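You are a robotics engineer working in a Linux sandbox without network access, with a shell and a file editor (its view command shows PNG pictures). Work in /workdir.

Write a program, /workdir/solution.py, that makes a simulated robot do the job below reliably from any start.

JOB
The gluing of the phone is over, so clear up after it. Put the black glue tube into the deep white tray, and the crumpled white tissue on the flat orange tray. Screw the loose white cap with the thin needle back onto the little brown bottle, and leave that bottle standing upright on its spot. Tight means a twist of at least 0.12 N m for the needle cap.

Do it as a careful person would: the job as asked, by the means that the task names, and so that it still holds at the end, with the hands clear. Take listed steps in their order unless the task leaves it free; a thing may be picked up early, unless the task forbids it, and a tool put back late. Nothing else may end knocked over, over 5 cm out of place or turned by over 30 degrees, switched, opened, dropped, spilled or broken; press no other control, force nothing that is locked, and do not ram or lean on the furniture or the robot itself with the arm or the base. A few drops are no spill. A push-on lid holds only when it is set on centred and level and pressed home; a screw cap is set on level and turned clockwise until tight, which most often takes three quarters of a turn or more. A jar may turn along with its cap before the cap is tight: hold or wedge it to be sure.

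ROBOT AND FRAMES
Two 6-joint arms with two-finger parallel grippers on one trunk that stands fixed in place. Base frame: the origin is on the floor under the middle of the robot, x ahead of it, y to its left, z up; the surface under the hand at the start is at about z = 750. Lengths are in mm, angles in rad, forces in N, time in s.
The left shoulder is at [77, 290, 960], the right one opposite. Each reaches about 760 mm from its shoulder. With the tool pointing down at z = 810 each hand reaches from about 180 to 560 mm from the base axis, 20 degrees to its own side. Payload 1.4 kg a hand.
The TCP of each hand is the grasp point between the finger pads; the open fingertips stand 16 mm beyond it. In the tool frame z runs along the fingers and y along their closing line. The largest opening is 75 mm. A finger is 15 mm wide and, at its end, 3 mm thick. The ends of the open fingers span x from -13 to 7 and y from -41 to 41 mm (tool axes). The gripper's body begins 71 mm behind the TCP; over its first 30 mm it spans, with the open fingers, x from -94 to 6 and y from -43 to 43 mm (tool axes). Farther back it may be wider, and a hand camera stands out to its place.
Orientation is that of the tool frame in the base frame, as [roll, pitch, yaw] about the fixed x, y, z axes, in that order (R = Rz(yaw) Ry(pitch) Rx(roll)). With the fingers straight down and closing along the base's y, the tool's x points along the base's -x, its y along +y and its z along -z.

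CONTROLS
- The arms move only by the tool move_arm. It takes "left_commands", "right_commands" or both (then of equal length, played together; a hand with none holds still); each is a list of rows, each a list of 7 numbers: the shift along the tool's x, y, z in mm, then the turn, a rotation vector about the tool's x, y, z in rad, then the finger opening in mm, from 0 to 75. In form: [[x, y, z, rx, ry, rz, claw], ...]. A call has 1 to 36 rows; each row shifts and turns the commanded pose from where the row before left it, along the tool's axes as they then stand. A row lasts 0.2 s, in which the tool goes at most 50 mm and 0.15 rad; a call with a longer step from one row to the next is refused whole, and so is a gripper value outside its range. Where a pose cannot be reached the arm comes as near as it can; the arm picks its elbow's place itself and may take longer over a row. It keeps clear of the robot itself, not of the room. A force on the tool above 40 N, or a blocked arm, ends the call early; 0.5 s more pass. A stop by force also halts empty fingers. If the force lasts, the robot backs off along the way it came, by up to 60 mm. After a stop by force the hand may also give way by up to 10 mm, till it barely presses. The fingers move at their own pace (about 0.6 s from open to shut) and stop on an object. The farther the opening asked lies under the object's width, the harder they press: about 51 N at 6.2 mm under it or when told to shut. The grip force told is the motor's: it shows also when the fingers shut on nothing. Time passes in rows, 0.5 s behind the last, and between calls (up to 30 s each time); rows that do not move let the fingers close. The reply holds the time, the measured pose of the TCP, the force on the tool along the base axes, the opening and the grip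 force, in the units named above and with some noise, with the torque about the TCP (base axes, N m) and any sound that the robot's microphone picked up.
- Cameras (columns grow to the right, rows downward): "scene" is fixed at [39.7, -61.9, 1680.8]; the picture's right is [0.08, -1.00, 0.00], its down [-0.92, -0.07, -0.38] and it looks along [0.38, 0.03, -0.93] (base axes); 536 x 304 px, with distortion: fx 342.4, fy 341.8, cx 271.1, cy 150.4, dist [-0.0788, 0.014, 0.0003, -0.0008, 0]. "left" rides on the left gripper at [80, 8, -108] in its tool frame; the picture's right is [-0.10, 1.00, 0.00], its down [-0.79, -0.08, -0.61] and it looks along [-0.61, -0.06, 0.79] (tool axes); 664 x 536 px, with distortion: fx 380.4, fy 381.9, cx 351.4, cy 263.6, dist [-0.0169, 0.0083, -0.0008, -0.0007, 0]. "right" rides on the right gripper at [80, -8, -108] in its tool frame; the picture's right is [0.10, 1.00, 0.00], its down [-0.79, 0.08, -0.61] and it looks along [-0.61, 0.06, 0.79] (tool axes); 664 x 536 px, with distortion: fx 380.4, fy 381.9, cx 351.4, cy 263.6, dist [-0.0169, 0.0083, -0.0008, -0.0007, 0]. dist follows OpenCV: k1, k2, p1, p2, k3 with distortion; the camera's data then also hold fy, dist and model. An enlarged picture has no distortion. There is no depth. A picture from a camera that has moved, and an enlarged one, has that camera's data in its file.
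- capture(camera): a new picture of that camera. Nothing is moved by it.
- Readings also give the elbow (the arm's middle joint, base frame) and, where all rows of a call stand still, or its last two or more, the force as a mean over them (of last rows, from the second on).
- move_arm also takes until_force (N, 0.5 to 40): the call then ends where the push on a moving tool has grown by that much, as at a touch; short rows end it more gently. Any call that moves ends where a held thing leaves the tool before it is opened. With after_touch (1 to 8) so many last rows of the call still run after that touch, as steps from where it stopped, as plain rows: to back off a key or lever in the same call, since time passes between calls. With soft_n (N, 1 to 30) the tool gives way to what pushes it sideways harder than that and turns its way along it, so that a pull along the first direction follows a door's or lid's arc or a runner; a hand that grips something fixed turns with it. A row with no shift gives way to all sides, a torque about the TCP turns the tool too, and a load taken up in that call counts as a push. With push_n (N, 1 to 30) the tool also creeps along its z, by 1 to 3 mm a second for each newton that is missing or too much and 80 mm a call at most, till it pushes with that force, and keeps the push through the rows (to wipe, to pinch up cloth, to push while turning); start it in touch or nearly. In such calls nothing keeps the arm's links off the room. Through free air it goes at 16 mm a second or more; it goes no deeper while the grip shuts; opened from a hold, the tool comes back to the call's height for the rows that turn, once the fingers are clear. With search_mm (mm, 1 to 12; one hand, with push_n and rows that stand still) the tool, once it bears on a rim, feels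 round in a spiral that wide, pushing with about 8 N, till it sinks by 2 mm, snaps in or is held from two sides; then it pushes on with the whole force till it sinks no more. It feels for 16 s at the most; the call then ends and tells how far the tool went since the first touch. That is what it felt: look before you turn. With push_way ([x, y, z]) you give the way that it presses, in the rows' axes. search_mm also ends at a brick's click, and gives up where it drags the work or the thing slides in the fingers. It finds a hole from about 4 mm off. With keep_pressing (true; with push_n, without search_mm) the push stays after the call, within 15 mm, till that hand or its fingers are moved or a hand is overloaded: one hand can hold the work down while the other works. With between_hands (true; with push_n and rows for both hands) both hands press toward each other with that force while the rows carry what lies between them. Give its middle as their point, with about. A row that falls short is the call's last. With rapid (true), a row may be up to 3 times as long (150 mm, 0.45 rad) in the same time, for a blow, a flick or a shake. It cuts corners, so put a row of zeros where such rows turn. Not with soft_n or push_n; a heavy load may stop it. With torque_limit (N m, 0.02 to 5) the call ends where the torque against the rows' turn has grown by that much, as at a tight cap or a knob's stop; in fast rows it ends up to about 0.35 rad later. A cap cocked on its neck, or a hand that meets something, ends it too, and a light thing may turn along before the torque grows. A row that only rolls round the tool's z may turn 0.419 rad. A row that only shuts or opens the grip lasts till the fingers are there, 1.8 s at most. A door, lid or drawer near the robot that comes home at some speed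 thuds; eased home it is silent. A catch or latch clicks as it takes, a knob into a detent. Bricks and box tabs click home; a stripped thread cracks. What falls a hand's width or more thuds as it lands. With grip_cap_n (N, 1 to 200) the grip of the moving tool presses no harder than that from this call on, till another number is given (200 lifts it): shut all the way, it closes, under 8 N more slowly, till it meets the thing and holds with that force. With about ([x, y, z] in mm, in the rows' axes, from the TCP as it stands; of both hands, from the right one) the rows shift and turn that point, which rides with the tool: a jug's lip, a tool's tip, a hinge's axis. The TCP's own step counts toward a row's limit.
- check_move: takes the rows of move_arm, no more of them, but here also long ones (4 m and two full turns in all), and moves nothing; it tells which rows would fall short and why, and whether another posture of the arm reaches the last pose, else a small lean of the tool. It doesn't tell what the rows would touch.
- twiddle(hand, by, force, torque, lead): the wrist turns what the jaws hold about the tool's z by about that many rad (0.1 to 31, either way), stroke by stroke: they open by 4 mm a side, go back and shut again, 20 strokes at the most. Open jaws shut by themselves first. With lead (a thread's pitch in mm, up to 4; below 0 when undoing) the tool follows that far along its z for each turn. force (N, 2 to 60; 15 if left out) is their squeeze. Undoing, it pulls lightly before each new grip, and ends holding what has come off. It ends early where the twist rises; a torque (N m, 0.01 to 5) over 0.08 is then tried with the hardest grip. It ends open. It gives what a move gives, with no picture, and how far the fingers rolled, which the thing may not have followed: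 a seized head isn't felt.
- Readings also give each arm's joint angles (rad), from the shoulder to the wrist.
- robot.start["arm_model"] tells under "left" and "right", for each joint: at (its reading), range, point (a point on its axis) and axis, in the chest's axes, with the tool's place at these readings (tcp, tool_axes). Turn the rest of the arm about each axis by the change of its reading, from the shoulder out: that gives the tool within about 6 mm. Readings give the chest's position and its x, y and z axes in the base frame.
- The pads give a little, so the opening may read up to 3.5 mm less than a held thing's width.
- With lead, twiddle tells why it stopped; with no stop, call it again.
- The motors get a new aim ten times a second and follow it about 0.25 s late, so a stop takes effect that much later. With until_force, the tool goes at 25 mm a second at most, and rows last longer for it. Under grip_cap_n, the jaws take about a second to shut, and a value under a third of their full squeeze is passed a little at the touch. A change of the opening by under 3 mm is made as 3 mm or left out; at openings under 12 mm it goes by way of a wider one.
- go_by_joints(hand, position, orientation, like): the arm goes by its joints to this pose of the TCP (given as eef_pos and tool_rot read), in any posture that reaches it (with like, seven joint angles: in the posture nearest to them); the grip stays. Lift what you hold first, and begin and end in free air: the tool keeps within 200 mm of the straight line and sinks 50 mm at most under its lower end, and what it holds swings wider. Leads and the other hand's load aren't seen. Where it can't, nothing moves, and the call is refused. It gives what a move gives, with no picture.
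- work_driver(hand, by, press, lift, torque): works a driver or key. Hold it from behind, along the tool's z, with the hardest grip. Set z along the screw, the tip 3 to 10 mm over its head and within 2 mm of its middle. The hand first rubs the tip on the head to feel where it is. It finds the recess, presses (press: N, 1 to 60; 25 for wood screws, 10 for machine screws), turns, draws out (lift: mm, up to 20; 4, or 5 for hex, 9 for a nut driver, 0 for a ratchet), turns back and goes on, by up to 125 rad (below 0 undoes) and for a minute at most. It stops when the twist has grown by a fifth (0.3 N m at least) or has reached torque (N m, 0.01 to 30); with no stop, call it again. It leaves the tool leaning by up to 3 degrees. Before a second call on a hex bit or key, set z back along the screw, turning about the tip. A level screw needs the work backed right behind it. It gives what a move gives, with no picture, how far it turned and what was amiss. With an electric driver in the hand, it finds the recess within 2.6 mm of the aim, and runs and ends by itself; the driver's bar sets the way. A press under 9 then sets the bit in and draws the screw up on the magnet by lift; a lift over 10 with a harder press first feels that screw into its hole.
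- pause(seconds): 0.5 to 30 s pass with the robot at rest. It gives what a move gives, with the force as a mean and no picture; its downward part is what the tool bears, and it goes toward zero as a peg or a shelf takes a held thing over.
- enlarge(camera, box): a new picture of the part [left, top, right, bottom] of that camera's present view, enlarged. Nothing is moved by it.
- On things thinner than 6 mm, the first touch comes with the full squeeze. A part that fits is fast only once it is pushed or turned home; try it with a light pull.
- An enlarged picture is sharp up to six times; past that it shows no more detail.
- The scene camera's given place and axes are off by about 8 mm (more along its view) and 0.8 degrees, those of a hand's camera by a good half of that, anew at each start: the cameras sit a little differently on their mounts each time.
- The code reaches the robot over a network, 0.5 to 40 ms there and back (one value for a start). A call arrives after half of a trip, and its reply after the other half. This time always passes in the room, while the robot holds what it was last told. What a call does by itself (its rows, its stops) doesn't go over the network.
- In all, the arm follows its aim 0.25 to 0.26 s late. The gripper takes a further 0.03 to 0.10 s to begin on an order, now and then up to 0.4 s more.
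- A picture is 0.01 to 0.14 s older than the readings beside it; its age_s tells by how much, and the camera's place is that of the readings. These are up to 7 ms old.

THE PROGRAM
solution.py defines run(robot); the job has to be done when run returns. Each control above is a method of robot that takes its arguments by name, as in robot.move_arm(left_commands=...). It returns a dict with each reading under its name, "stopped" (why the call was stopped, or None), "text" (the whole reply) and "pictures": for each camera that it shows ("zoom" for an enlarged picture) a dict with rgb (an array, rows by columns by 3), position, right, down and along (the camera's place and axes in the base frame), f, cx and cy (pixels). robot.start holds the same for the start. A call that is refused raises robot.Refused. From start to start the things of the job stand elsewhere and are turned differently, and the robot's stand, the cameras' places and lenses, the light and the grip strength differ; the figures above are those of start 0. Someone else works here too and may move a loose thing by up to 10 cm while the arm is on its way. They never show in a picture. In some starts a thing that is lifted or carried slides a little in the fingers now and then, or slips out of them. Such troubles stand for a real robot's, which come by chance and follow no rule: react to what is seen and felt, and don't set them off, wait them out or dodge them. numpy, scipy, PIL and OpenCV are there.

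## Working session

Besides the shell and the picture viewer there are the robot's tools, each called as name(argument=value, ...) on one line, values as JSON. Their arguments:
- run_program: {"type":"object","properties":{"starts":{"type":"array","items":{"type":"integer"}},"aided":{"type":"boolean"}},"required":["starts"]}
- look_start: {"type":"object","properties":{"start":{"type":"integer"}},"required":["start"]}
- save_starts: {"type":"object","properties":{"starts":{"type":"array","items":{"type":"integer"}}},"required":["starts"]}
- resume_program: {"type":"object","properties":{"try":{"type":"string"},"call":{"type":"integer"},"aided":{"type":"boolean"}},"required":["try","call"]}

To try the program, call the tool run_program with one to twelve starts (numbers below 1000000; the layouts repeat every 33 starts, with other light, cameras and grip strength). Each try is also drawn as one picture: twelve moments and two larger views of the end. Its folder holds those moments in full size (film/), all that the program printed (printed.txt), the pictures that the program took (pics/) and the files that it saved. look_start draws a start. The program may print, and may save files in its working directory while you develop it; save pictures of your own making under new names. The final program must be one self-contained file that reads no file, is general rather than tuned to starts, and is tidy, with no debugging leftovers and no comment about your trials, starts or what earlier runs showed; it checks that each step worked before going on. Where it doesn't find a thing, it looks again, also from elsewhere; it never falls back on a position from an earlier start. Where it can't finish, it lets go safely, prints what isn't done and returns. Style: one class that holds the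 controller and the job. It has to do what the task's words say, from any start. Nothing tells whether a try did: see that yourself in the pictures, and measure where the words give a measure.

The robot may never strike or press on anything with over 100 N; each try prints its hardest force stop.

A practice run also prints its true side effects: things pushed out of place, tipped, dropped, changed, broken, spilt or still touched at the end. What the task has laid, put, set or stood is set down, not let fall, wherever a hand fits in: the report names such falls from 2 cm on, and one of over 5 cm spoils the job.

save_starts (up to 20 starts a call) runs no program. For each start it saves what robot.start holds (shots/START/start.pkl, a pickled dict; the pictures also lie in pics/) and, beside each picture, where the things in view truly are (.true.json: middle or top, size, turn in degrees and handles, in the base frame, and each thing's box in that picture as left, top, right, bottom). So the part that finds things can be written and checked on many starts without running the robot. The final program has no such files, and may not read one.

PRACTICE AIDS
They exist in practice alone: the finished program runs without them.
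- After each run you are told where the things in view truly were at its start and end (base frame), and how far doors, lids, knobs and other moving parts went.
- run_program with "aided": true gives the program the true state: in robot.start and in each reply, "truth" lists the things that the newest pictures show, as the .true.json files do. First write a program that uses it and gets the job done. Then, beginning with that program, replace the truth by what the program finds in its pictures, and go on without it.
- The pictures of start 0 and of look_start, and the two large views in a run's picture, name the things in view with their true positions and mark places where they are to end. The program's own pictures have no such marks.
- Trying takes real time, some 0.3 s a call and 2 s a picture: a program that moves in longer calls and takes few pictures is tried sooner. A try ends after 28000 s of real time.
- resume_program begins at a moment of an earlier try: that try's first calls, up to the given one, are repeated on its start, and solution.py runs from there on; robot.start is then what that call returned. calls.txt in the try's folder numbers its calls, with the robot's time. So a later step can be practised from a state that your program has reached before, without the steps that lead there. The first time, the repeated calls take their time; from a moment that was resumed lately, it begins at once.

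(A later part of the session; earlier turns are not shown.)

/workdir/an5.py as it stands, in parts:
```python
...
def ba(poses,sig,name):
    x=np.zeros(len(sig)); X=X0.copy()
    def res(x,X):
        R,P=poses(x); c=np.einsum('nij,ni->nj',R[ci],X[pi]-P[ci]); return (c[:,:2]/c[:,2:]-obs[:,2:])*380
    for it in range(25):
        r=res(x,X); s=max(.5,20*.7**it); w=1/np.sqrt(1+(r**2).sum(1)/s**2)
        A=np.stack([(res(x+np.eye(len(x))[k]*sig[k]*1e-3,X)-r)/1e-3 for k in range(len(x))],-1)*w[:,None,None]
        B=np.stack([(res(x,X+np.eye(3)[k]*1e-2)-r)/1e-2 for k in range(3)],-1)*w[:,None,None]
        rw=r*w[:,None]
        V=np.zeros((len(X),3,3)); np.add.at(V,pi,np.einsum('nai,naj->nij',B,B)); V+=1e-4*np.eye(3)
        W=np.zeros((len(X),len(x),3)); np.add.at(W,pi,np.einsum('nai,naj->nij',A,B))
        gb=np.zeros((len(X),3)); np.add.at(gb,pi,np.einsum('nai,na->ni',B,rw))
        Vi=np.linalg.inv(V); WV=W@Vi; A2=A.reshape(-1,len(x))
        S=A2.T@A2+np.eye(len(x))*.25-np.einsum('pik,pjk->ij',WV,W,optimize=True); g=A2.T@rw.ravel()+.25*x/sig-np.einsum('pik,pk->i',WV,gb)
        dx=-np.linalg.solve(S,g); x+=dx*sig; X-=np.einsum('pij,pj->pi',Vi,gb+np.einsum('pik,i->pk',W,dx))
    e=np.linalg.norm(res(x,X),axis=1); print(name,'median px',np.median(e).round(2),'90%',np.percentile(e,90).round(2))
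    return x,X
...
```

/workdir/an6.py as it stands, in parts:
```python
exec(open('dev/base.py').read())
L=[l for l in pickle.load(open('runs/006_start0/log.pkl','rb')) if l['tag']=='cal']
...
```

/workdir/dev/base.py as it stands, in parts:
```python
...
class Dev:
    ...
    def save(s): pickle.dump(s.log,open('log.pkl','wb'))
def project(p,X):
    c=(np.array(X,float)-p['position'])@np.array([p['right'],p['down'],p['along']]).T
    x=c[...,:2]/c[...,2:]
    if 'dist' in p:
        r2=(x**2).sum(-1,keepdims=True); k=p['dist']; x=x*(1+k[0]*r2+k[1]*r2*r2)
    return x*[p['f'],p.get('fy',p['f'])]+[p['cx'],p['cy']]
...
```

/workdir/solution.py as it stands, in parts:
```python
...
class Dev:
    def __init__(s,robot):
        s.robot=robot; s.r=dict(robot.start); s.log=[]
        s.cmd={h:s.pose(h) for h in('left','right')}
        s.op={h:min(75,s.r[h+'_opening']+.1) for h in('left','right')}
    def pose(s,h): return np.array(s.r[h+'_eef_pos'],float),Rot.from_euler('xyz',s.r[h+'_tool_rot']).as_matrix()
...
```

View /workdir/pics/a.png

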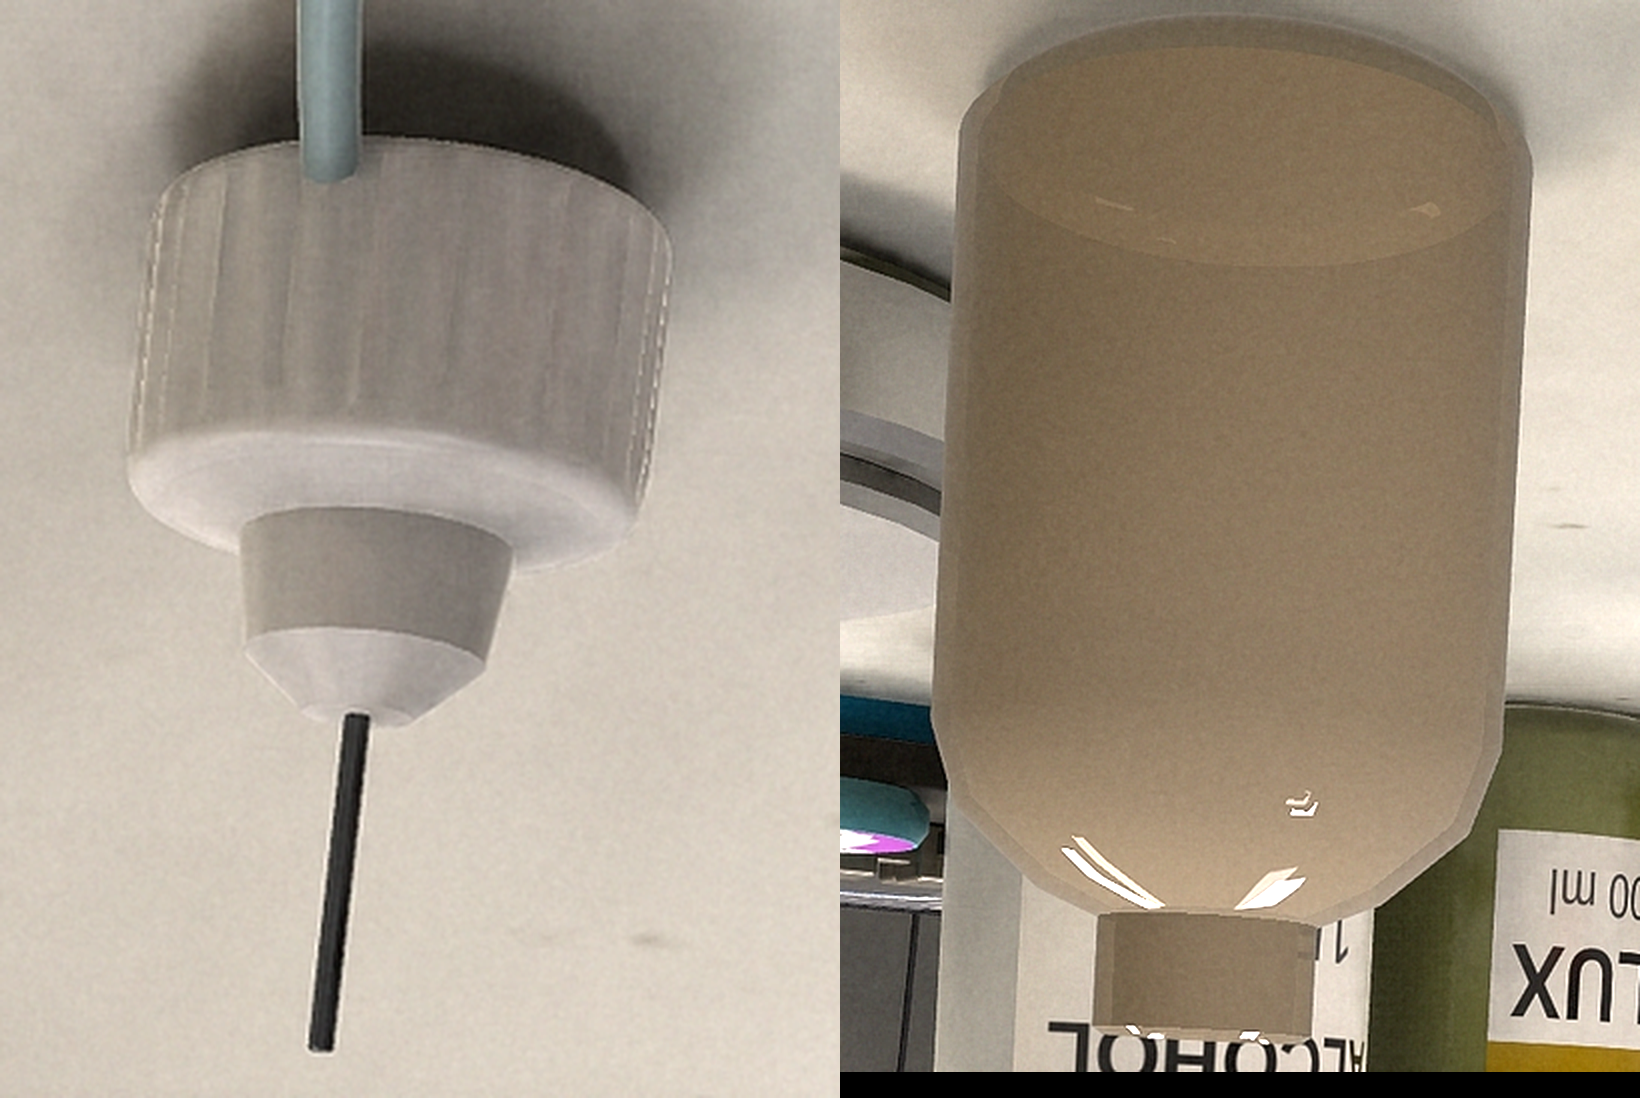

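```bash
cd /workdir; cat > dev/vis.py <<'EOF'
from scipy.optimize import least_squares
def cam_R(p): return np.array([p['right'],p['down'],p['along']]).T
def ring(r,z,n=48):
    a=np.arange(n)*2*np.pi/n; return np.c_[r*np.cos(a),r*np.sin(a),np.full(n,z)]
def outline(model,p,R,pic,step=5):
    """model: list of (profile,[crease idx]); returns index triples so that the points can be rebuilt, and normals"""
    eye=R.T@(pic['position']-p); out=[];N=[];hulls=[]; base=0; items=[]
    for prof,cre in model:
        items.append((base,prof,cre)); base+=48*len(prof)
    X=np.concatenate([ring(r,z) for prof,_ in model for r,z in prof]); U=project(pic,X@R.T+p).astype(np.float32)
    for base,prof,cre in items[::-1]:
        h=base+cv2.convexHull(U[base:base+48*len(prof)],returnPoints=False)[:,0]
        segs=list(zip(h,np.roll(h,-1))); inner=[]
        for k,full in cre:
            i=base+48*k+np.arange(48); r=prof[k][0]
            ok=np.ones(48,bool) if full else (X[i,:2]@eye[:2]/r/np.linalg.norm(eye[:2])>.35)
            segs+=list(zip(i[ok],np.roll(i,-1)[ok]))
        acc=0
        for a,b in segs:
            d=U[b]-U[a]; l=np.linalg.norm(d)
            for t in np.arange(acc,l,step)/max(l,1e-9):
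                u=U[a]+t*d
                if all(cv2.pointPolygonTest(H,(float(u[0]),float(u[1])),True)<-2 for H in hulls): out.append((a,b,t)); N.append([d[1]/l,-d[0]/l])
            acc=(acc-l)%step
        hulls.append(U[h])
    return np.array(out),np.array(N)
def points(model,o):
    X=np.concatenate([ring(r,z) for prof,_ in model for r,z in prof]); t=o[:,2:]
    return X[o[:,0].astype(int)]*(1-t)+X[o[:,1].astype(int)]*t
def edges(img,U,N,w):
    s=np.arange(-w-1,w+1.01,.5); P=(U[:,None]+s[:,None]*N[:,None]).astype(np.float32); T=N[:,None,::-1]*np.float32([1,-1])
    v=sum(cv2.remap(img,(P+k*T).astype(np.float32),None,cv2.INTER_LINEAR,borderMode=cv2.BORDER_REPLICATE) for k in(-2,0,2))/3
    g=np.linalg.norm(v[:,4:]-v[:,:-4],axis=2); s=s[2:-2]
    k=np.clip(np.argmax(g*np.exp(-.5*(s/(.7*w))**2),1),1,len(s)-2); i=np.arange(len(U))
    a,b,c=g[i,k-1],g[i,k],g[i,k+1]
    return U+N*(s[k]+np.clip(.25*(a-c)/np.minimum(a-2*b+c,-1e-9),-.5,.5))[:,None],b
def logimg(pic): return cv2.GaussianBlur(np.log(pic['rgb'].astype(np.float32)+20),(0,0),1.)
EOF
cat > an7.py <<'EOF'
exec(open('dev/base.py').read()); exec(open('dev/vis.py').read())
import json
from PIL import Image
def load(f):
    p=json.load(open(f+'.json')); p={k:np.array(v) if isinstance(v,list) else v for k,v in p.items()}; p['rgb']=np.array(Image.open(f+'.png').convert('RGB')); return p
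def ray(p,u): d=cam_R(p)@[(u[0]-p['cx'])/p['f'],(u[1]-p['cy'])/p['f'],1]; return d/np.linalg.norm(d)
def fit(mk,v0,views,fixed):
    pics=[load(f) for f,*_ in views]; I=[logimg(p) for p in pics]; x=list(v0)
    for p,(f,pts,ax) in zip(pics,views):
        r=least_squares(lambda y:np.r_[np.concatenate([project(p,y[:3]+Rot.from_rotvec([*y[3:],0]).apply([0,0,z]))-u for z,u in pts]),(y[3:]-ax)*100,(y[2]-752)*.3],np.r_[p['position']+150*ray(p,pts[0][1]),ax]); x+=list(r.x)
    x=np.array(x); n=len(v0)
    pose=lambda x,i:(x[n+5*i:n+5*i+3],Rot.from_rotvec([*x[n+5*i+3:n+5*i+5],0]).as_matrix())
    for it,w in enumerate([14,12,10,8,6,6,5,4,4,3,3,3]):
        D=[]
        for i,p in enumerate(pics):
            P,R=pose(x,i); o,N=outline(mk(x),P,R,p); E,g=edges(I[i],project(p,points(mk(x),o)@R.T+P),N,w); D.append((o,N,E,np.minimum(g/.05,1)))
        def res(x):
            r=[(x[:n]-v0)*np.where(fixed,1e3,1 if it>2 else 30)]
            for i,(o,N,E,g) in enumerate(D):
                P,R=pose(x,i); r.append(((project(pics[i],points(mk(x),o)@R.T+P)-E)*N).sum(1)*g)
            return np.concatenate(r)
        x=least_squares(res,x,loss='cauchy',f_scale=w/4,max_nfev=8).x
    print(x[:n]); ims=[]
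    for i,(o,N,E,g) in enumerate(D):
        P,R=pose(x,i); print(views[i][0],P,R[:,2],np.degrees(np.arccos(R[2,2])).round(1),np.degrees(np.arctan2(R[1,2],R[0,2])).round(1),np.linalg.norm(P-pics[i]['position']).round(1)); im=pics[i]['rgb'].copy(); U=project(pics[i],points(mk(x),o)@R.T+P)
        for u in U: cv2.circle(im,tuple(np.int32(u*16)),14,(255,0,0),-1,cv2.LINE_AA,4)
        c=np.clip(U.mean(0).astype(int),200,[464,336]); ims.append(im[c[1]-200:c[1]+200,c[0]-200:c[0]+200])
    return ims,[(pics[i],*pose(x,i)) for i in range(len(pics))]
cap=lambda v:[([(v[0],0),(v[1],v[2]),(v[3],v[4])],[(1,0)]),([(v[5],v[4]),(v[6],v[7]),(v[8],v[9])],[(1,0)]),([(v[10],v[9]),(v[10],v[11])],[])]
ax=np.radians(18)*np.array([-np.sin(np.radians(49)),np.cos(np.radians(49))])
a='runs/005_start0/pics/';b='runs/004_start0/pics/'
ims,V=fit(cap,np.array([8.6,8.6,9.7,7.8,10.5,4.5,4,14.5,1.8,17,.42,28.5]),[(a+'005_zoom',[(28.5,(339,455)),(17,(301,357))],ax),(a+'010_zoom',[(28.5,(357,438)),(17,(330,352))],ax),(a+'016_zoom',[(28.5,(407,519)),(17,(418,409))],ax),(a+'020_zoom',[(28.5,(414,345)),(17,(402,297))],ax),(b+'003_zoom',[(28.5,(494,269)),(17,(477,227))],ax),(b+'006_zoom',[(28.5,(508,320)),(17,(486,268))],ax)],np.arange(12)==0)
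pickle.dump(V,open('capviews.pkl','wb'))
bot=lambda v:[([(v[1],0),(v[0],v[2]),(v[0],v[3]),(v[4],v[5]),(v[6],v[7]),(v[8],v[9])],[]),([(v[8],v[9]),(v[8],v[10]),(v[11],v[10])],[(1,0),(2,1)])]
ims2,_=fit(bot,np.array([15.4,13.3,2.3,33,13.9,37,9.3,41,6,42.6,49,5]),[(a+'028_zoom',[(49,(364,401)),(0,(334,170))],np.zeros(2)),(a+'032_zoom',[(49,(342,518)),(0,(364,72))],np.zeros(2)),(b+'011_zoom',[(49,(343,168)),(0,(345,70))],np.zeros(2)),('runs/006_start0/pics/008_zoom',[(49,(205,249)),(0,(200,50))],np.zeros(2))],np.arange(12)==10)
ims+=ims2
Image.fromarray(np.vstack([np.hstack(ims[:5]),np.hstack(ims[5:])])).save('pics/a.png')
EOF
python3 an7.py
```

```text
[ 8.6   8.57  8.88  7.09 10.16  4.62  4.09 13.92  1.71 15.9   0.41 26.94]
runs/005_start0/pics/005_zoom [344.21 -46.77 762.88] [0.18 0.25 0.95] 18.0 53.3 151.7
runs/005_start0/pics/010_zoom [353.06 -42.95 761.6 ] [0.16 0.25 0.96] 17.2 56.3 159.2
runs/005_start0/pics/016_zoom [347.13 -45.48 762.02] [0.19 0.19 0.96] 15.6 43.7 150.2
runs/005_start0/pics/020_zoom [349.69 -45.44 765.16] [0.18 0.22 0.96] 16.7 51.1 190.8
runs/004_start0/pics/003_zoom [350.18 -43.16 762.99] [0.19 0.23 0.96] 17.1 50.1 199.9
runs/004_start0/pics/006_zoom [350.99 -43.27 762.03] [0.18 0.22 0.96] 16.3 50.5 163.1
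[15.62 14.    1.34 32.76 14.13 37.24  9.77 41.14  6.03 42.96 49.    4.98]
runs/005_start0/pics/028_zoom [ 400.77 -231.8   748.73] [-0.02 -0.01  1.  ] 1.6 -150.2 217.0
runs/005_start0/pics/032_zoom [ 399.16 -230.18  751.75] [-0.04 -0.05  1.  ] 3.7 -125.2 136.2
runs/004_start0/pics/011_zoom [ 350.53 -249.04  747.35] [-0.03 -0.01  1.  ] 1.5 -166.4 242.7
runs/006_start0/pics/008_zoom [ 350.49 -256.03  752.08] [-0.03  0.02  1.  ] 2.0 149.6 494.2
```

View /workdir/pics/a.png

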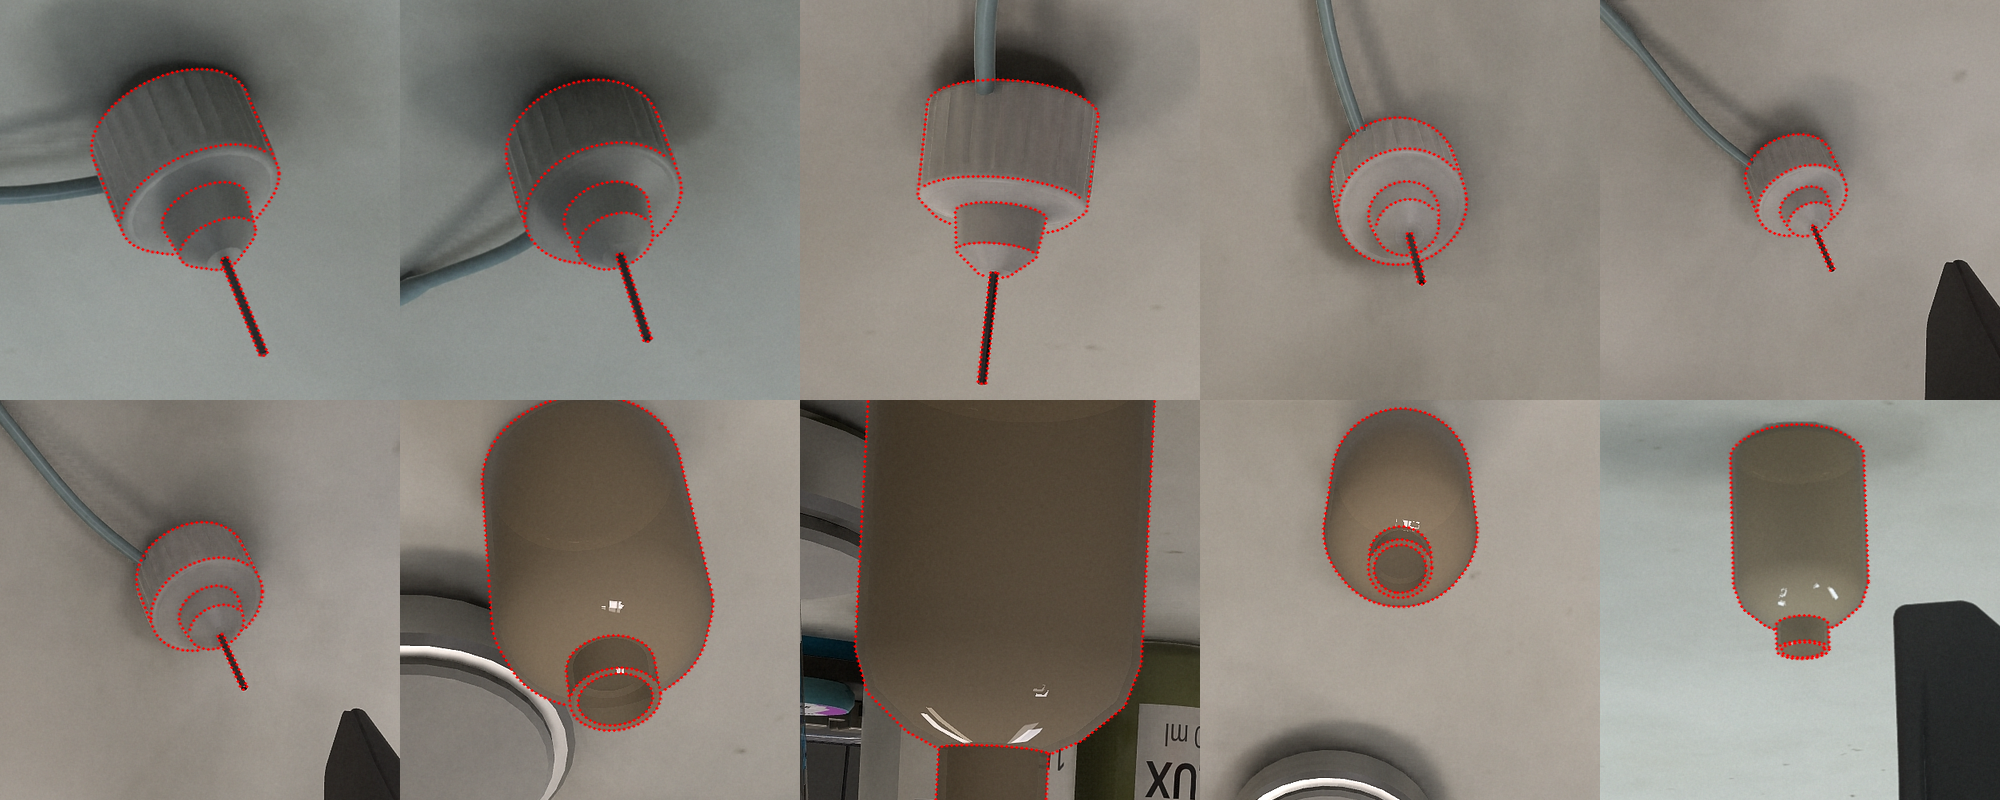

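```bash
cd /workdir; cat > an8.py <<'EOF'
exec(open('dev/base.py').read()); exec(open('dev/vis.py').read())
from PIL import Image
from scipy import ndimage as ndi
V=pickle.load(open('capviews.pkl','rb')); k=1.07
# tether: fit curve in cap frame (x = lean direction)
D=[]
for pic,P,R in V:
    P=pic['position']+(P-pic['position'])*k
    L=np.log(cv2.GaussianBlur(pic['rgb'].astype(np.float32),(0,0),2)+5); b=L[...,2]-L[...,0]; b-=np.median(b)
    m=b>.13; lab,n=ndi.label(m); m=lab==1+np.argmax(np.bincount(lab.ravel())[1:]); dt=ndi.distance_transform_edt(np.pad(m,30,'edge'))[30:-30,30:-30]
    sk=np.argwhere((dt>=ndi.maximum_filter(dt,3)-.4)&(dt>3))[:,::-1]
    D.append((pic,P,R,sk[np.linspace(0,len(sk)-1,40).astype(int)]))
def curve(x,s): return np.c_[-s,np.polyval(x[:4],s/50),np.polyval(x[4:8],s/50)]
def res(x):
    r=[]
    for i,(pic,P,R,sk) in enumerate(D):
        Rr=R@Rot.from_euler('z',np.arctan2(R[1,2],R[0,2])+x[8+i]).as_matrix()
        U=project(pic,curve(x,np.linspace(8,60,600))@Rr.T+P); r.append(np.linalg.norm(sk[:,None]-U,axis=2).min(1))
    return np.r_[np.concatenate(r),x[8:]*30]
x=least_squares(res,np.r_[0,0,0,0,0,0,-15,3,np.zeros(6)],loss='soft_l1').x
print(np.median(res(x)),np.degrees(x[8:])); print(curve(x,np.arange(9,60,5.)))
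pic,P,R,sk=D[1]; Rr=R@Rot.from_euler('z',np.arctan2(R[1,2],R[0,2])+x[9]).as_matrix(); s=np.linspace(8,70,600)
print('end',s[np.argmin(np.linalg.norm(project(pic,curve(x,s)@Rr.T+P)-[74,409],axis=1))])
# finger tips
A={'left':[],'right':[]}
for s in range(33):
    d=pickle.load(open(f'shots/{s}/start.pkl','rb'))
    for h in A:
        p=d['pictures'][h]; g=cv2.cvtColor(p['rgb'],cv2.COLOR_RGB2GRAY).astype(np.float32); R=Rot.from_euler('xyz',d[h+'_tool_rot']).as_matrix(); o=np.array(d[h+'_eef_pos'])
        m=g<.5*np.median(g[:150]); lab,n=ndi.label(m); m=lab==np.bincount(lab[430:][m[430:]]).argmax(); tips=[];ex=[]
        for sg in(-1,1):
            u=project(p,o+R@[6.5,sg*39,15.5]); ex.append(u); x0,y0=u.astype(int)-30; w=m[y0:y0+60,x0:x0+60]
            ys,xs=np.nonzero(w); t=ys.min(); tips.append([x0+xs[ys<t+4].mean(),y0+t-.5])
        tips=np.array(tips);ex=np.array(ex)
        A[h].append(np.r_[(tips-ex).mean(0),np.linalg.norm(tips[1]-tips[0])/np.linalg.norm(ex[1]-ex[0]),np.diff(tips-ex,axis=0)[0,1]])
for h in A: a=np.array(A[h]); print(h,np.median(a,0),np.percentile(a,[10,90],axis=0))
EOF
python3 an8.py
```

```text
0.49306058340329434 [-5.47 -6.04 13.34  4.45  4.01  3.84]
[[ -9.    -2.43   1.6 ]
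 [-14.    -2.85   0.65]
 [-19.    -2.87  -0.95]
 [-24.    -2.54  -2.92]
 [-29.    -1.92  -4.96]
 [-34.    -1.08  -6.8 ]
 [-39.    -0.09  -8.14]
 [-44.     1.    -8.7 ]
 [-49.     2.12  -8.18]
 [-54.     3.21  -6.3 ]
 [-59.     4.2   -2.77]]
end 43.502504173622704
left [ 2.19 -2.56  1.   -0.56] [[-10.97 -11.68   0.92 -10.93]
 [ 12.44   9.08   1.07   2.4 ]]
right [-3.52 -2.81  1.01  0.42] [[-16.25 -12.07   0.96  -1.85]
 [  4.64   8.06   1.06   2.6 ]]
```

```bash
cd /workdir; cat > dev/p0_head.py <<'EOF'
"""Clears the bench after the gluing: tube into the white tray, tissue onto the orange tray, needle cap onto its bottle.

Poses are 4x4 matrices in the base frame, lengths in mm. The arms' readings are off by constant joint offsets and the
hand cameras sit off their given places, so both are first worked out from the pictures of a survey of the bench.
"""
from types import SimpleNamespace as Bag

import cv2
import numpy as np
from scipy import ndimage
from scipy.optimize import least_squares
from scipy.spatial.transform import Rotation

HANDS = ("left", "right")
JOINTS = [0, 1, 3, 4, 5, 6]             # the readings that belong to real joints
BENCH = 750.0
UP = np.array([0.0, 0.0, 1.0])

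# Things that are round about their z: convex parts from the foot up, as ((radius, height), ...) and visible creases.
CAP = ((((9.2, 0.0), (9.2, 9.5), (7.6, 10.9)), ((1, False),)),
       (((4.95, 10.9), (4.4, 14.9), (1.85, 17.0)), ((1, False),)),
       (((0.44, 17.0), (0.44, 28.8)), ()))
BOTTLE = ((((14.0, 0.0), (15.6, 1.4), (15.6, 32.8), (14.1, 37.2), (9.8, 41.1), (6.0, 43.0)), ()),
          (((6.0, 43.0), (6.0, 49.0), (5.0, 49.0)), ((1, False), (2, True))))
TETHER = np.array([[-10, -2.4, 1.3], [-17, -2.9, -0.7], [-24, -2.6, -3.7], [-31, -1.8, -7.4], [-38, -1.0, -11.3],
                   [-45, -0.4, -15.0], [-51, 0.0, -18.0]])      # the stiff strap that leaves the cap toward its -x
CAP_LEAN = np.radians(18)               # the strap props the loose cap up so that it leans toward its +x


class Setback(Exception):
    """A step did not work out."""


class ClearUp:
    def __init__(self, robot):
        self.robot = robot
        self.state = dict(robot.start)
        self.arms = {hand: self.read_arm(hand) for hand in HANDS}

EOF
cat > dev/p1_geom.py <<'EOF'
    # ---------------------------------------------------------------- poses and kinematics

    @staticmethod
    def frame(position=(0, 0, 0), turn=(0, 0, 0)):
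        """A pose from a position and a rotation vector or matrix."""
        pose = np.eye(4)
        turn = np.array(turn, float)
        pose[:3, :3] = turn if turn.ndim == 2 else cv2.Rodrigues(turn)[0]
        pose[:3, 3] = position
        return pose

    @staticmethod
    def turn_of(pose):
        return Rotation.from_matrix(pose[:3, :3]).as_rotvec()

    @staticmethod
    def carry(pose, points):
        return np.asarray(points, float) @ pose[:3, :3].T + pose[:3, 3]

    def tool(self, position, heading=0.0, pitch=0.0, roll=0.0):
        """A tool pose: the camera faces along the heading, and pitch swings the fingers from down to ahead."""
        return self.frame(position, Rotation.from_euler("ZYX", [heading, -pitch, roll]).as_matrix() * [-1, 1, -1])

    def shifted(self, pose, shift):
        return self.frame(shift) @ pose

    def reading(self, hand):
        turn = Rotation.from_euler("xyz", self.state[hand + "_tool_rot"]).as_matrix()
        return self.frame(self.state[hand + "_eef_pos"], turn)

    def joints(self, hand):
        return np.array(self.state[hand + "_joint angles"])[JOINTS]

    def camera_reading(self, picture):
        axes = np.array([picture["right"], picture["down"], picture["along"]]).T
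        return self.frame(picture["position"], Rotation.from_matrix(axes).as_matrix())

    def read_arm(self, hand):
        model = self.state["arm_model"][hand]
        chest = self.frame(self.state["chest position"], np.array(self.state["chest axes"]).T)
        axes = np.array(model["axis"])[JOINTS] @ chest[:3, :3].T
        home = chest @ self.frame(model["tcp"], Rotation.from_matrix(np.array(model["tool_axes"]).T).as_matrix())
        mount = np.linalg.inv(self.reading(hand)) @ self.camera_reading(self.state["pictures"][hand])
        return Bag(at=np.array(model["at"])[JOINTS], limits=np.array(model["range"])[JOINTS], home=home,
                   axes=axes / np.linalg.norm(axes, axis=1, keepdims=True),
                   points=self.carry(chest, np.array(model["point"])[JOINTS]), given_mount=mount, mount=mount,
                   offsets=np.zeros(6), opening=75.0, side=1 if hand == "left" else -1)

    def chain(self, hand, angles):
        """The tool's pose at these joint angles, and a point on each joint's axis with that axis."""
        arm, pose, points, axes = self.arms[hand], np.eye(4), [], []
        for point, axis, change in zip(arm.points, arm.axes, angles - arm.at):
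            points.append(self.carry(pose, point))
            axes.append(pose[:3, :3] @ axis)
            turn = cv2.Rodrigues(axis * change)[0]
            pose = pose @ self.frame(point - turn @ point, turn)
        return pose @ arm.home, np.array(points), np.array(axes)

    def solve(self, hand, pose, angles=None):
        """The joint readings that truly put the tool at this pose, and their room to the limits (below 0: none)."""
        arm = self.arms[hand]
        angles = (arm.at if angles is None else angles) + arm.offsets
        for _ in range(30):
            now, points, axes = self.chain(hand, angles)
            miss = np.r_[pose[:3, 3] - now[:3, 3], 200 * cv2.Rodrigues(pose[:3, :3] @ now[:3, :3].T)[0].ravel()]
            if np.linalg.norm(miss) < 0.02:
                angles = angles - arm.offsets
                room = np.minimum(angles - arm.limits[:, 0], arm.limits[:, 1] - angles)
                return angles, min(room.min(), (angles[2] - 0.2) / 2)
            slope = np.r_[np.cross(axes, now[:3, 3] - points).T, 200 * axes.T]
            step = np.linalg.solve(slope.T @ slope + 20 * np.eye(6), slope.T @ miss)
            angles = angles + step * min(1.0, 0.5 / np.abs(step).max())
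        return angles - arm.offsets, -1.0

    def true_tool(self, hand, angles=None):
        angles = self.joints(hand) if angles is None else angles
        return self.chain(hand, angles + self.arms[hand].offsets)[0]

    # ---------------------------------------------------------------- moving

    def call(self, control, **arguments):
        reply = getattr(self.robot, control)(**arguments)
        self.state.update(reply)
        return reply

    def play(self, hand, postures, pace=1.0, rest=0, **options):
        """Takes the arm through these joint postures, from where it is. Tells why it was stopped, if it was."""
        poses = [self.chain(hand, angles)[0] for angles in [self.joints(hand), *postures]]
        opening, rows = float(self.arms[hand].opening), []
        for before, after in zip(poses, poses[1:]):
            step = np.linalg.inv(before) @ after
            turn = self.turn_of(step)
            count = int(max(np.linalg.norm(step[:3, 3]) / 45, np.linalg.norm(turn) / 0.14) / pace) + 1
            for k in range(count):
                shift = cv2.Rodrigues(-turn * k / count)[0] @ step[:3, 3] / count
                rows.append([*shift.tolist(), *(turn / count).tolist(), opening])
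        rows += [[0.0] * 6 + [opening]] * rest
        for first in range(0, len(rows), 36):
            stopped = self.call("move_arm", **{hand + "_commands": rows[first:first + 36]}, **options)["stopped"]
            if stopped:
                return stopped
        return None

    def postures(self, hand, poses):
        angles, found = self.joints(hand), []
        for pose in poses:
            angles, room = self.solve(hand, pose, angles)
            if room < 0:
                raise Setback(f"the {hand} arm does not reach {pose[:3, 3].round()}")
            found.append(angles)
        return found

    def line(self, hand, pose, **options):
        """A straight move of the tool."""
        return self.play(hand, self.postures(hand, [pose]), **options)

    def swing(self, hand, pose):
        """A move through free air, even in the joints."""
        start, end = self.joints(hand), self.postures(hand, [pose])[0]
        goal, here = self.chain(hand, end)[0], self.chain(hand, start)[0]
        span = max(np.linalg.norm(goal[:3, 3] - here[:3, 3]) / 34, np.abs(end - start).max() / 0.11,
                   np.linalg.norm(self.turn_of(np.linalg.inv(here) @ goal)) / 0.11)
        stopped = self.play(hand, np.linspace(start, end, int(span) + 2)[1:])
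        if stopped:
            raise Setback(f"the {hand} arm was stopped: {stopped}")

    def miss(self, hand, pose):
        """How far the fingertips are from where this pose has them, with 1 degree counted as 0.7 mm."""
        step = np.linalg.inv(pose) @ self.true_tool(hand)
        return max(np.linalg.norm(self.carry(step, [0, 0, 14]) - [0, 0, 14]), 40 * np.linalg.norm(self.turn_of(step)))

    def settle(self, hand, pose, within=0.7, tries=5):
        """Corrects for the joints' friction and sag until the tool is at the pose."""
        for _ in range(tries):
            if self.miss(hand, pose) < within:
                break
            stopped = self.line(hand, pose, pace=0.4, rest=1)
            if stopped:
                raise Setback(f"the {hand} arm was stopped: {stopped}")

    def grip(self, hand, opening, **options):
        self.arms[hand].opening = opening
        self.play(hand, [], rest=2, **options)
        return self.state[hand + "_opening"]

EOF
cat > dev/p2_cam.py <<'EOF'
    # ---------------------------------------------------------------- pictures

    def view_of(self, hand, picture):
        """A picture without distortion, with the joint readings of its moment."""
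        rgb = np.ascontiguousarray(picture["rgb"], np.uint8)
        lens = np.array([[picture["f"], 0, picture["cx"]], [0, picture.get("fy", picture["f"]), picture["cy"]], [0, 0, 1]])
        if "dist" in picture:
            maps = cv2.initUndistortRectifyMap(lens, np.array(picture["dist"]), None, lens, rgb.shape[1::-1], cv2.CV_32FC1)
            rgb = cv2.remap(rgb, *maps, cv2.INTER_CUBIC, borderMode=cv2.BORDER_REPLICATE)
        view = Bag(hand=hand, rgb=rgb, lens=lens, angles=self.joints(hand), opening=self.state[hand + "_opening"])
        view.tool = self.true_tool(hand, view.angles)
        view.pose = view.tool @ self.arms[hand].mount
        return view

    def look(self, hand):
        return self.view_of(hand, self.robot.capture(camera=hand)["pictures"][hand])

    def zoom(self, hand, point, span):
        """An enlarged picture, some span mm high, round this point."""
        whole = self.view_of(hand, self.robot.start["pictures"][hand])
        size = np.array(whole.rgb.shape[1::-1])
        half = size / size[1] * span / 2 * whole.lens[0, 0] / np.linalg.norm(point - whole.pose[:3, 3])
        half = np.clip(half, size / 12, size / 2)
        middle = np.clip(self.project(whole, point), half, size - half)
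        box = np.r_[middle - half, middle + half].round().astype(int).tolist()
        return self.view_of(hand, self.robot.enlarge(camera=hand, box=box)["pictures"]["zoom"])

    @staticmethod
    def project(view, points):
        local = (np.asarray(points, float) - view.pose[:3, 3]) @ view.pose[:3, :3] @ view.lens.T
        return local[..., :2] / np.maximum(local[..., 2:], 1e-3)

    @staticmethod
    def rays(view, pixels):
        pixels = np.asarray(pixels, float)
        return np.concatenate([pixels, np.ones_like(pixels[..., :1])], -1) @ np.linalg.inv(view.lens).T @ view.pose[:3, :3].T

    def on_level(self, view, pixels, height):
        """Where the rays through these pixels meet a level plane."""
        rays, eye = self.rays(view, pixels), view.pose[:3, 3]
        return eye + rays * (height - eye[2]) / np.minimum(rays[..., 2:], -1e-3)

    # ---------------------------------------------------------------- calibration

    def find_gripper(self, hand, views):
        """Marks the open gripper, which is dark in all of these pictures, and finds its two fingertips."""
        arm = self.arms[hand]
        greys = np.array([cv2.cvtColor(view.rgb, cv2.COLOR_RGB2GRAY) for view in views], np.float32)
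        greys /= np.percentile(greys[:, :260], 70, axis=(1, 2), keepdims=True)
        grey = np.sort(greys, axis=0)[-2]
        labels = ndimage.label(grey < 0.62)[0]
        body = labels == np.bincount(labels[-100:][labels[-100:] > 0]).argmax()
        arm.free = cv2.dilate(ndimage.binary_fill_holes(body).astype(np.uint8), np.ones((9, 9))) == 0
        arm.tips = []
        for side in (-1, 1):
            point = np.array([7.0, side * (views[0].opening / 2 + 1.7), 16.0])
            corner = self.project(views[0], self.carry(views[0].tool, point)).astype(int) - 55
            patch = np.s_[corner[1]:corner[1] + 110, corner[0]:corner[0] + 110]
            fine = cv2.resize(grey[patch], None, fx=4, fy=4, interpolation=cv2.INTER_CUBIC)
            near = cv2.resize(cv2.dilate(body[patch].astype(np.uint8), np.ones((3, 3))), None, fx=4, fy=4) > 0
            rows, columns = np.nonzero(near & (fine < (np.median(fine[~near]) + np.median(fine[near])) / 2))
            tip = np.array([columns[rows < rows.min() + 14].mean() + 0.5, rows.min()]) / 4 - 0.5 + corner
            arm.tips.append((point, (np.linalg.inv(views[0].lens) @ [*tip, 1])[:2]))

    def match(self, views):
        """Spots seen in three or more pictures, as rows of (picture, spot, x / z, y / z in the camera)."""
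        sift, matcher, spots, root = cv2.SIFT_create(900, contrastThreshold=0.02), cv2.BFMatcher(), [], {}
        for view in views:
            grey = cv2.cvtColor(view.rgb, cv2.COLOR_RGB2GRAY)
            keys, marks = sift.detectAndCompute(grey, self.arms[view.hand].free.astype(np.uint8))
            pixels = np.array([key.pt for key in keys]).reshape(-1, 2) - 0.25
            spots.append(((pixels - view.lens[:2, 2]) / np.diag(view.lens)[:2], marks, self.on_level(view, pixels, BENCH + 20)))

        def find(spot):
            while root.setdefault(spot, spot) != spot:
                spot = root[spot]
            return spot

        for i, (here, marks, places) in enumerate(spots):
            for j, (there, others, other_places) in enumerate(spots[:i]):
                if min(len(here), len(there)) < 12:
                    continue
                pairs = np.array([(best.queryIdx, best.trainIdx) for best, second in matcher.knnMatch(marks, others, k=2)
                                  if best.distance < 0.75 * second.distance], int).reshape(-1, 2)
                pairs = pairs[np.linalg.norm(places[pairs[:, 0]] - other_places[pairs[:, 1]], axis=1) < 150]
                if len(pairs) < 12:
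                    continue
                agree = cv2.findEssentialMat(here[pairs[:, 0]], there[pairs[:, 1]], np.eye(3), cv2.RANSAC, 0.999, 0.003)[1]
                if agree is not None and agree.sum() >= 10:
                    for a, b in pairs[agree.ravel() > 0].tolist():
                        root[find((i, a))] = find((j, b))
        tracks = {}
        for spot in list(root):
            tracks.setdefault(find(spot), []).append(spot)
        tracks = [track for track in tracks.values() if 3 <= len(track) == len({i for i, _ in track})]
        return np.array([(i, n, *spots[i][0][k]) for n, track in enumerate(tracks) for i, k in track]).reshape(-1, 4)

    def calibrate(self, views):
        """Bundle adjustment for each arm's joint offsets and camera mount, with a little play in every picture."""
        for hand in HANDS:
            self.find_gripper(hand, [view for view in views if view.hand == hand])
        seen = self.match(views)
        if len(seen) < 100:
            raise Setback("the pictures share too little to calibrate the arms")
        which, spot, where = seen[:, 0].astype(int), seen[:, 1].astype(int), seen[:, 2:]
        focal, count = views[0].lens[0, 0], spot.max() + 1
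        spread = np.array(([0.03] * 6 + [4, 4, 7] + [0.005] * 3) * 2 + [0.0022] * 6 * len(views))
        columns = np.array([np.r_[12 * HANDS.index(view.hand) + np.arange(12), 24 + 6 * i + np.arange(6)]
                            for i, view in enumerate(views)])

        def mount(hand, own):
            return self.arms[hand].given_mount @ self.frame(own[6:9], own[9:12])

        def cameras(values):
            return np.array([self.chain(view.hand, view.angles + own[:6] + own[12:])[0] @ mount(view.hand, own)
                             for view, own in zip(views, values)])

        def errors(poses, points):
            local = np.einsum("nij,ni->nj", poses[which, :3, :3], points[spot] - poses[which, :3, 3])
            return (local[:, :2] / np.maximum(local[:, 2:], 20) - where) * focal / 0.5

        def tip_errors(values):
            found = []
            for k, hand in enumerate(HANDS):
                for point, ray in self.arms[hand].tips:
                    local = self.carry(np.linalg.inv(mount(hand, values[12 * k:])), point)
                    found += list((local[:2] / local[2] - ray) * focal / 0.3)
            return np.array(found)

        def per_spot(values):
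            total = np.zeros((count, *values.shape[1:]))
            np.add.at(total, spot, values)
            return total

        values = np.zeros(len(spread))
        poses = cameras(values[columns])
        rays = np.einsum("nij,nj->ni", poses[which, :3, :3], np.c_[where, np.ones(len(where))])
        points = per_spot(poses[which, :3, 3] + rays * (BENCH + 20 - poses[which, 2, 3:]) / np.minimum(rays[:, 2:], -0.1))
        points /= np.bincount(spot)[:, None]
        for step in range(24):
            poses = cameras(values[columns])
            error = errors(poses, points)
            weight = 1 / np.sqrt(1 + (error ** 2).sum(1, keepdims=True) / max(1.5, 60 * 0.7 ** step) ** 2)
            by_camera = np.zeros((len(seen), 2, len(values)))
            for k, nudge in enumerate(np.eye(18) * 1e-3):
                moved = errors(cameras(values[columns] + nudge * spread[columns]), points)
                by_camera[np.arange(len(seen)), :, columns[which, k]] = (moved - error) / 1e-3 * weight
            by_point = np.stack([(errors(poses, points + nudge) - error) / 0.01 * weight for nudge in np.eye(3) * 0.01], -1)
            error, tips = error * weight, tip_errors(values)
            by_tip = np.stack([(tip_errors(values + nudge) - tips) / 1e-3 for nudge in np.diag(spread) * 1e-3], -1)
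            inverse = np.linalg.inv(per_spot(by_point.transpose(0, 2, 1) @ by_point) + 1e-4 * np.eye(3))
            link = per_spot(by_camera.transpose(0, 2, 1) @ by_point)
            pull = per_spot(np.einsum("nai,na->ni", by_point, error))
            flat = by_camera.reshape(-1, len(values))
            normal = flat.T @ flat + by_tip.T @ by_tip + np.eye(len(values))
            normal -= np.tensordot(link @ inverse, link, ([0, 2], [0, 2]))
            slope = flat.T @ error.ravel() + by_tip.T @ tips + values / spread - np.einsum("pik,pk->i", link @ inverse, pull)
            change = -np.linalg.solve(normal, slope)
            values += change * spread
            points -= np.einsum("pij,pj->pi", inverse, pull + change @ link)
        for k, hand in enumerate(HANDS):
            self.arms[hand].offsets, self.arms[hand].mount = values[12 * k:12 * k + 6], mount(hand, values[12 * k:])
        for view, pose in zip(views, cameras(values[columns])):
            view.pose, view.tool = pose, pose @ np.linalg.inv(self.arms[view.hand].mount)
        self.dbg = Bag(values=values, points=points, err=errors(poses, points) * .5, which=which, spot=spot, cov=np.linalg.inv(normal), spread=spread)  # DBG

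    def park(self, hand):
        self.swing(hand, self.tool([250, 330 * self.arms[hand].side, 970], 0, 0.15))

    def survey(self):
        """Pictures of the whole bench from both hands, in postures that differ in every joint."""
        stations = ((230, 250, 970, 15, 3, 0), (400, 310, 970, -5, 25, 12), (400, 330, 940, -65, 12, -8),
                    (440, 150, 980, -25, 32, -10), (390, 90, 940, 50, 18, 10), (400, -20, 950, -5, 12, -10),
                    (270, 0, 960, -35, 0, 8), (300, 120, 930, -95, 22, 0), (350, 170, 980, 5, 42, 0))
        views = [self.view_of(hand, self.robot.start["pictures"][hand]) for hand in HANDS]
        self.park("right")
        for hand in HANDS:
            side = self.arms[hand].side
            for x, y, z, *angles in stations:
                self.swing(hand, self.tool([x, y * side, z], *np.radians(angles) * [side, 1, side]))
                self.play(hand, [], rest=1)
                views.append(self.look(hand))
            self.park(hand)
        return views

EOF
cat > dev/p3_fit.py <<'EOF'
    # ---------------------------------------------------------------- fitting round things to a picture

    def outline(self, view, shape, pose, step=4.0):
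        """Points (in the thing's frame) on the visible edges of a round thing, and the edges' normals in the picture."""
        angles = np.arange(48) * np.pi / 24
        circle = np.c_[np.cos(angles), np.sin(angles)]
        eye = self.carry(np.linalg.inv(pose), view.pose[:3, 3])
        facing = circle @ eye[:2] > 0.35 * np.linalg.norm(eye[:2])
        points, normals, nearer = [], [], []
        for profile, creases in shape[::-1]:
            rings = np.concatenate([np.c_[radius * circle, np.full(48, height)] for radius, height in profile])
            pixels = self.project(view, self.carry(pose, rings)).astype(np.float32)
            hull = cv2.convexHull(pixels, returnPoints=False)[:, 0]
            sides = list(zip(hull, np.roll(hull, -1)))
            for ring, whole in creases:
                index = 48 * ring + np.arange(48)
                sides += list(zip(index[facing | whole], np.roll(index, -1)[facing | whole]))
            ahead = 0.0
            for a, b in sides:
                along = pixels[b] - pixels[a]
                length = max(float(np.linalg.norm(along)), 1e-6)
                for share in np.arange(ahead, length, step) / length:
                    pixel = (pixels[a] + share * along).tolist()
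                    if all(cv2.pointPolygonTest(other, pixel, True) < -step / 2 for other in nearer):
                        points.append(rings[a] + share * (rings[b] - rings[a]))
                        normals.append([along[1] / length, -along[0] / length])
                ahead = (ahead - length) % step
            nearer.append(pixels[hull])
        return np.array(points).reshape(-1, 3), np.array(normals).reshape(-1, 2)

    @staticmethod
    def tones(view, blur=1.0):
        """The picture in logarithms, where contrasts do not depend on the light."""
        return cv2.GaussianBlur(np.log(view.rgb.astype(np.float32) + 20), (0, 0), blur)

    @staticmethod
    def sample(image, pixels):
        return cv2.remap(image, np.asarray(pixels, np.float32), None, cv2.INTER_LINEAR, borderMode=cv2.BORDER_REPLICATE)

    def edges(self, tones, pixels, normals, reach):
        """The nearest clear edge along each normal, and its contrast."""
        steps = np.arange(-reach - 1, reach + 1.01, 0.5)
        across, along = pixels[:, None] + steps[:, None] * normals[:, None], normals[:, None, ::-1] * [1, -1]
        profile = sum(self.sample(tones, across + k * along) for k in (-2, 0, 2)) / 3
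        contrast, steps = np.linalg.norm(profile[:, 4:] - profile[:, :-4], axis=2), steps[2:-2]
        liking = np.minimum(contrast, 0.12 + 0.1 * contrast) * np.exp(-(steps / reach) ** 2)
        peak = (contrast[:, 1:-1] >= contrast[:, :-2]) & (contrast[:, 1:-1] >= contrast[:, 2:])
        best, rows = (liking[:, 1:-1] * peak).argmax(1) + 1, np.arange(len(pixels))
        before, top, after = (contrast[rows, best + k] for k in (-1, 0, 1))
        fine = np.clip(0.25 * (before - after) / np.minimum(before - 2 * top + after, -1e-9), -0.25, 0.25)
        return pixels + normals * (steps[best] + fine)[:, None], top * peak[rows, best - 1]

    def fit(self, view, shape, pose, spread, hidden=None, reaches=(10, 8, 6, 4, 3, 3)):
        """Fits a round thing's place and lean to the picture's edges. spread: how far each may be off, in its frame.

        Returns the pose and the share of the outline that lies on edges.
        """
        tones, size = self.tones(view), np.array(view.rgb.shape[1::-1])
        change, spread, share = np.zeros(5), np.array(spread, float), 0.0

        def moved(change):
            return pose @ self.frame(change[:3], [*change[3:], 0])

        for reach in reaches:
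            points, normals = self.outline(view, shape, moved(change))
            pixels = self.project(view, self.carry(moved(change), points))
            shown = ((pixels > 3) & (pixels < size - 4)).all(1)
            if hidden is not None:
                shown[shown] = ~hidden[pixels[shown, 1].astype(int), pixels[shown, 0].astype(int)]
            if shown.sum() < 25:
                return moved(change), 0.0
            points, normals = points[shown], normals[shown]
            found, contrast = self.edges(tones, pixels[shown], normals, reach)

            def gaps(change):
                return ((self.project(view, self.carry(moved(change), points)) - found) * normals).sum(1)

            for _ in range(3):
                gap = gaps(change)
                weight = np.minimum(contrast / 0.05, 1) / np.hypot(1, gap / (reach / 4)) / max(1.5, reach / 2)
                slope = np.stack([(gaps(change + nudge) - gap) / 1e-3 for nudge in np.diag(spread) * 1e-3], 1) * weight[:, None]
                change = change - spread * np.linalg.solve(slope.T @ slope + np.eye(5), slope.T @ (gap * weight) + change / spread)
            share = float(np.mean((np.abs(gaps(change)) < 1.2) & (contrast > 0.02)))
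        return moved(change), share

    def slide(self, view, terms, around, reach):
        """Slides sets of pixels over their feature maps together. Returns the best shift and its mean score."""
        pad, total = 2 * reach + 1, 0.0
        for image, pixels in terms:
            size = np.array(image.shape[1::-1])
            padded = np.pad(image, pad)
            corners = np.round(pixels + around).astype(int) - reach + pad
            corners = corners[((corners >= 0) & (corners < size + pad)).all(1)]
            total = total + sum((padded[y:y + pad, x:x + pad] for x, y in corners), np.zeros((pad, pad), np.float32))
        y, x = np.unravel_index(np.argmax(total), total.shape)
        return np.array([x, y]) - reach + around, float(total[y, x])

EOF
cat > dev/mk.sh <<'EOF'
#!/bin/bash
cd /workdir/dev; cat p?_*.py dbg.py "$@" > /workdir/solution.py
EOF
cat > dev/dbg.py <<'EOF'

import pickle, time
np.set_printoptions(precision=2, suppress=True, linewidth=160)
def say(c, h, tag='', goal=None):
    T = c.true_tool(h); s = c.state
    extra = '' if goal is None else f"miss {T[:3,3]-goal[:3,3]} {np.degrees(c.turn_of(T@np.linalg.inv(goal)))}"
    print(f"{tag} t={s['t']} {h} {T[:3,3].round(1)} {extra} F {s[h+'_ft_force']} T {s[h+'_torque']} op {s[h+'_opening']} {s[h+'_gripper_force']}")
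def truth(c, name):
    t = c.state['truth']; t = t['things'] if isinstance(t, dict) else t
    t = [x for x in t if x['name'] == name]
    return t[0] if t else None
def draw(c, view, items, name):
    im = view.rgb.copy()
    for shape, pose in items:
        for u in c.project(view, c.carry(pose, c.outline(view, shape, pose, 6.)[0])):
            cv2.circle(im, tuple(np.int32(u*16)), 14, (255, 0, 0), -1, cv2.LINE_AA, 4)
    cv2.imwrite(name, im[..., ::-1])
def save_views(c, views, name):
    out = []
    for v in views:
        d = dict(vars(v)); d['rgb'] = cv2.imencode('.png', v.rgb)[1]; out.append(d)
    pickle.dump((out, {h: dict(vars(a)) for h, a in c.arms.items()}), open(name, 'wb'))
EOF
cat > dev/e4.py <<'EOF'
def run(robot):
    c = ClearUp(robot)
    views = c.survey()
    save_views(c, views, 'survey.pkl')
    t=time.process_time(); c.calibrate(views); print('cpu',time.process_time()-t)
    for h in HANDS: print(np.degrees(c.arms[h].offsets), c.arms[h].mount[:3,3])
    rng=np.random.default_rng(1)
    if abs(robot.start['left_eef_pos'][0]-311)<.2:
      for k in range(4):
        goal=c.tool([rng.uniform(300,420),rng.uniform(-250,-50),870],rng.uniform(-.5,1.),rng.uniform(-.1,.4))
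        c.swing('right',goal); say(c,'right','swing',goal)
        for i in range(3):
            c.line('right',goal,pace=.4,rest=1); say(c,'right','  fix',goal)
        goal=c.shifted(goal,[0,0,-20]); c.line('right',goal,pace=.2,rest=1); say(c,'right','  down',goal)
        goal=c.shifted(goal,[1,-1,0]); c.line('right',goal,pace=.2,rest=1); say(c,'right','  side',goal)
EOF
dev/mk.sh e4.py
```

```text
(no output)
```

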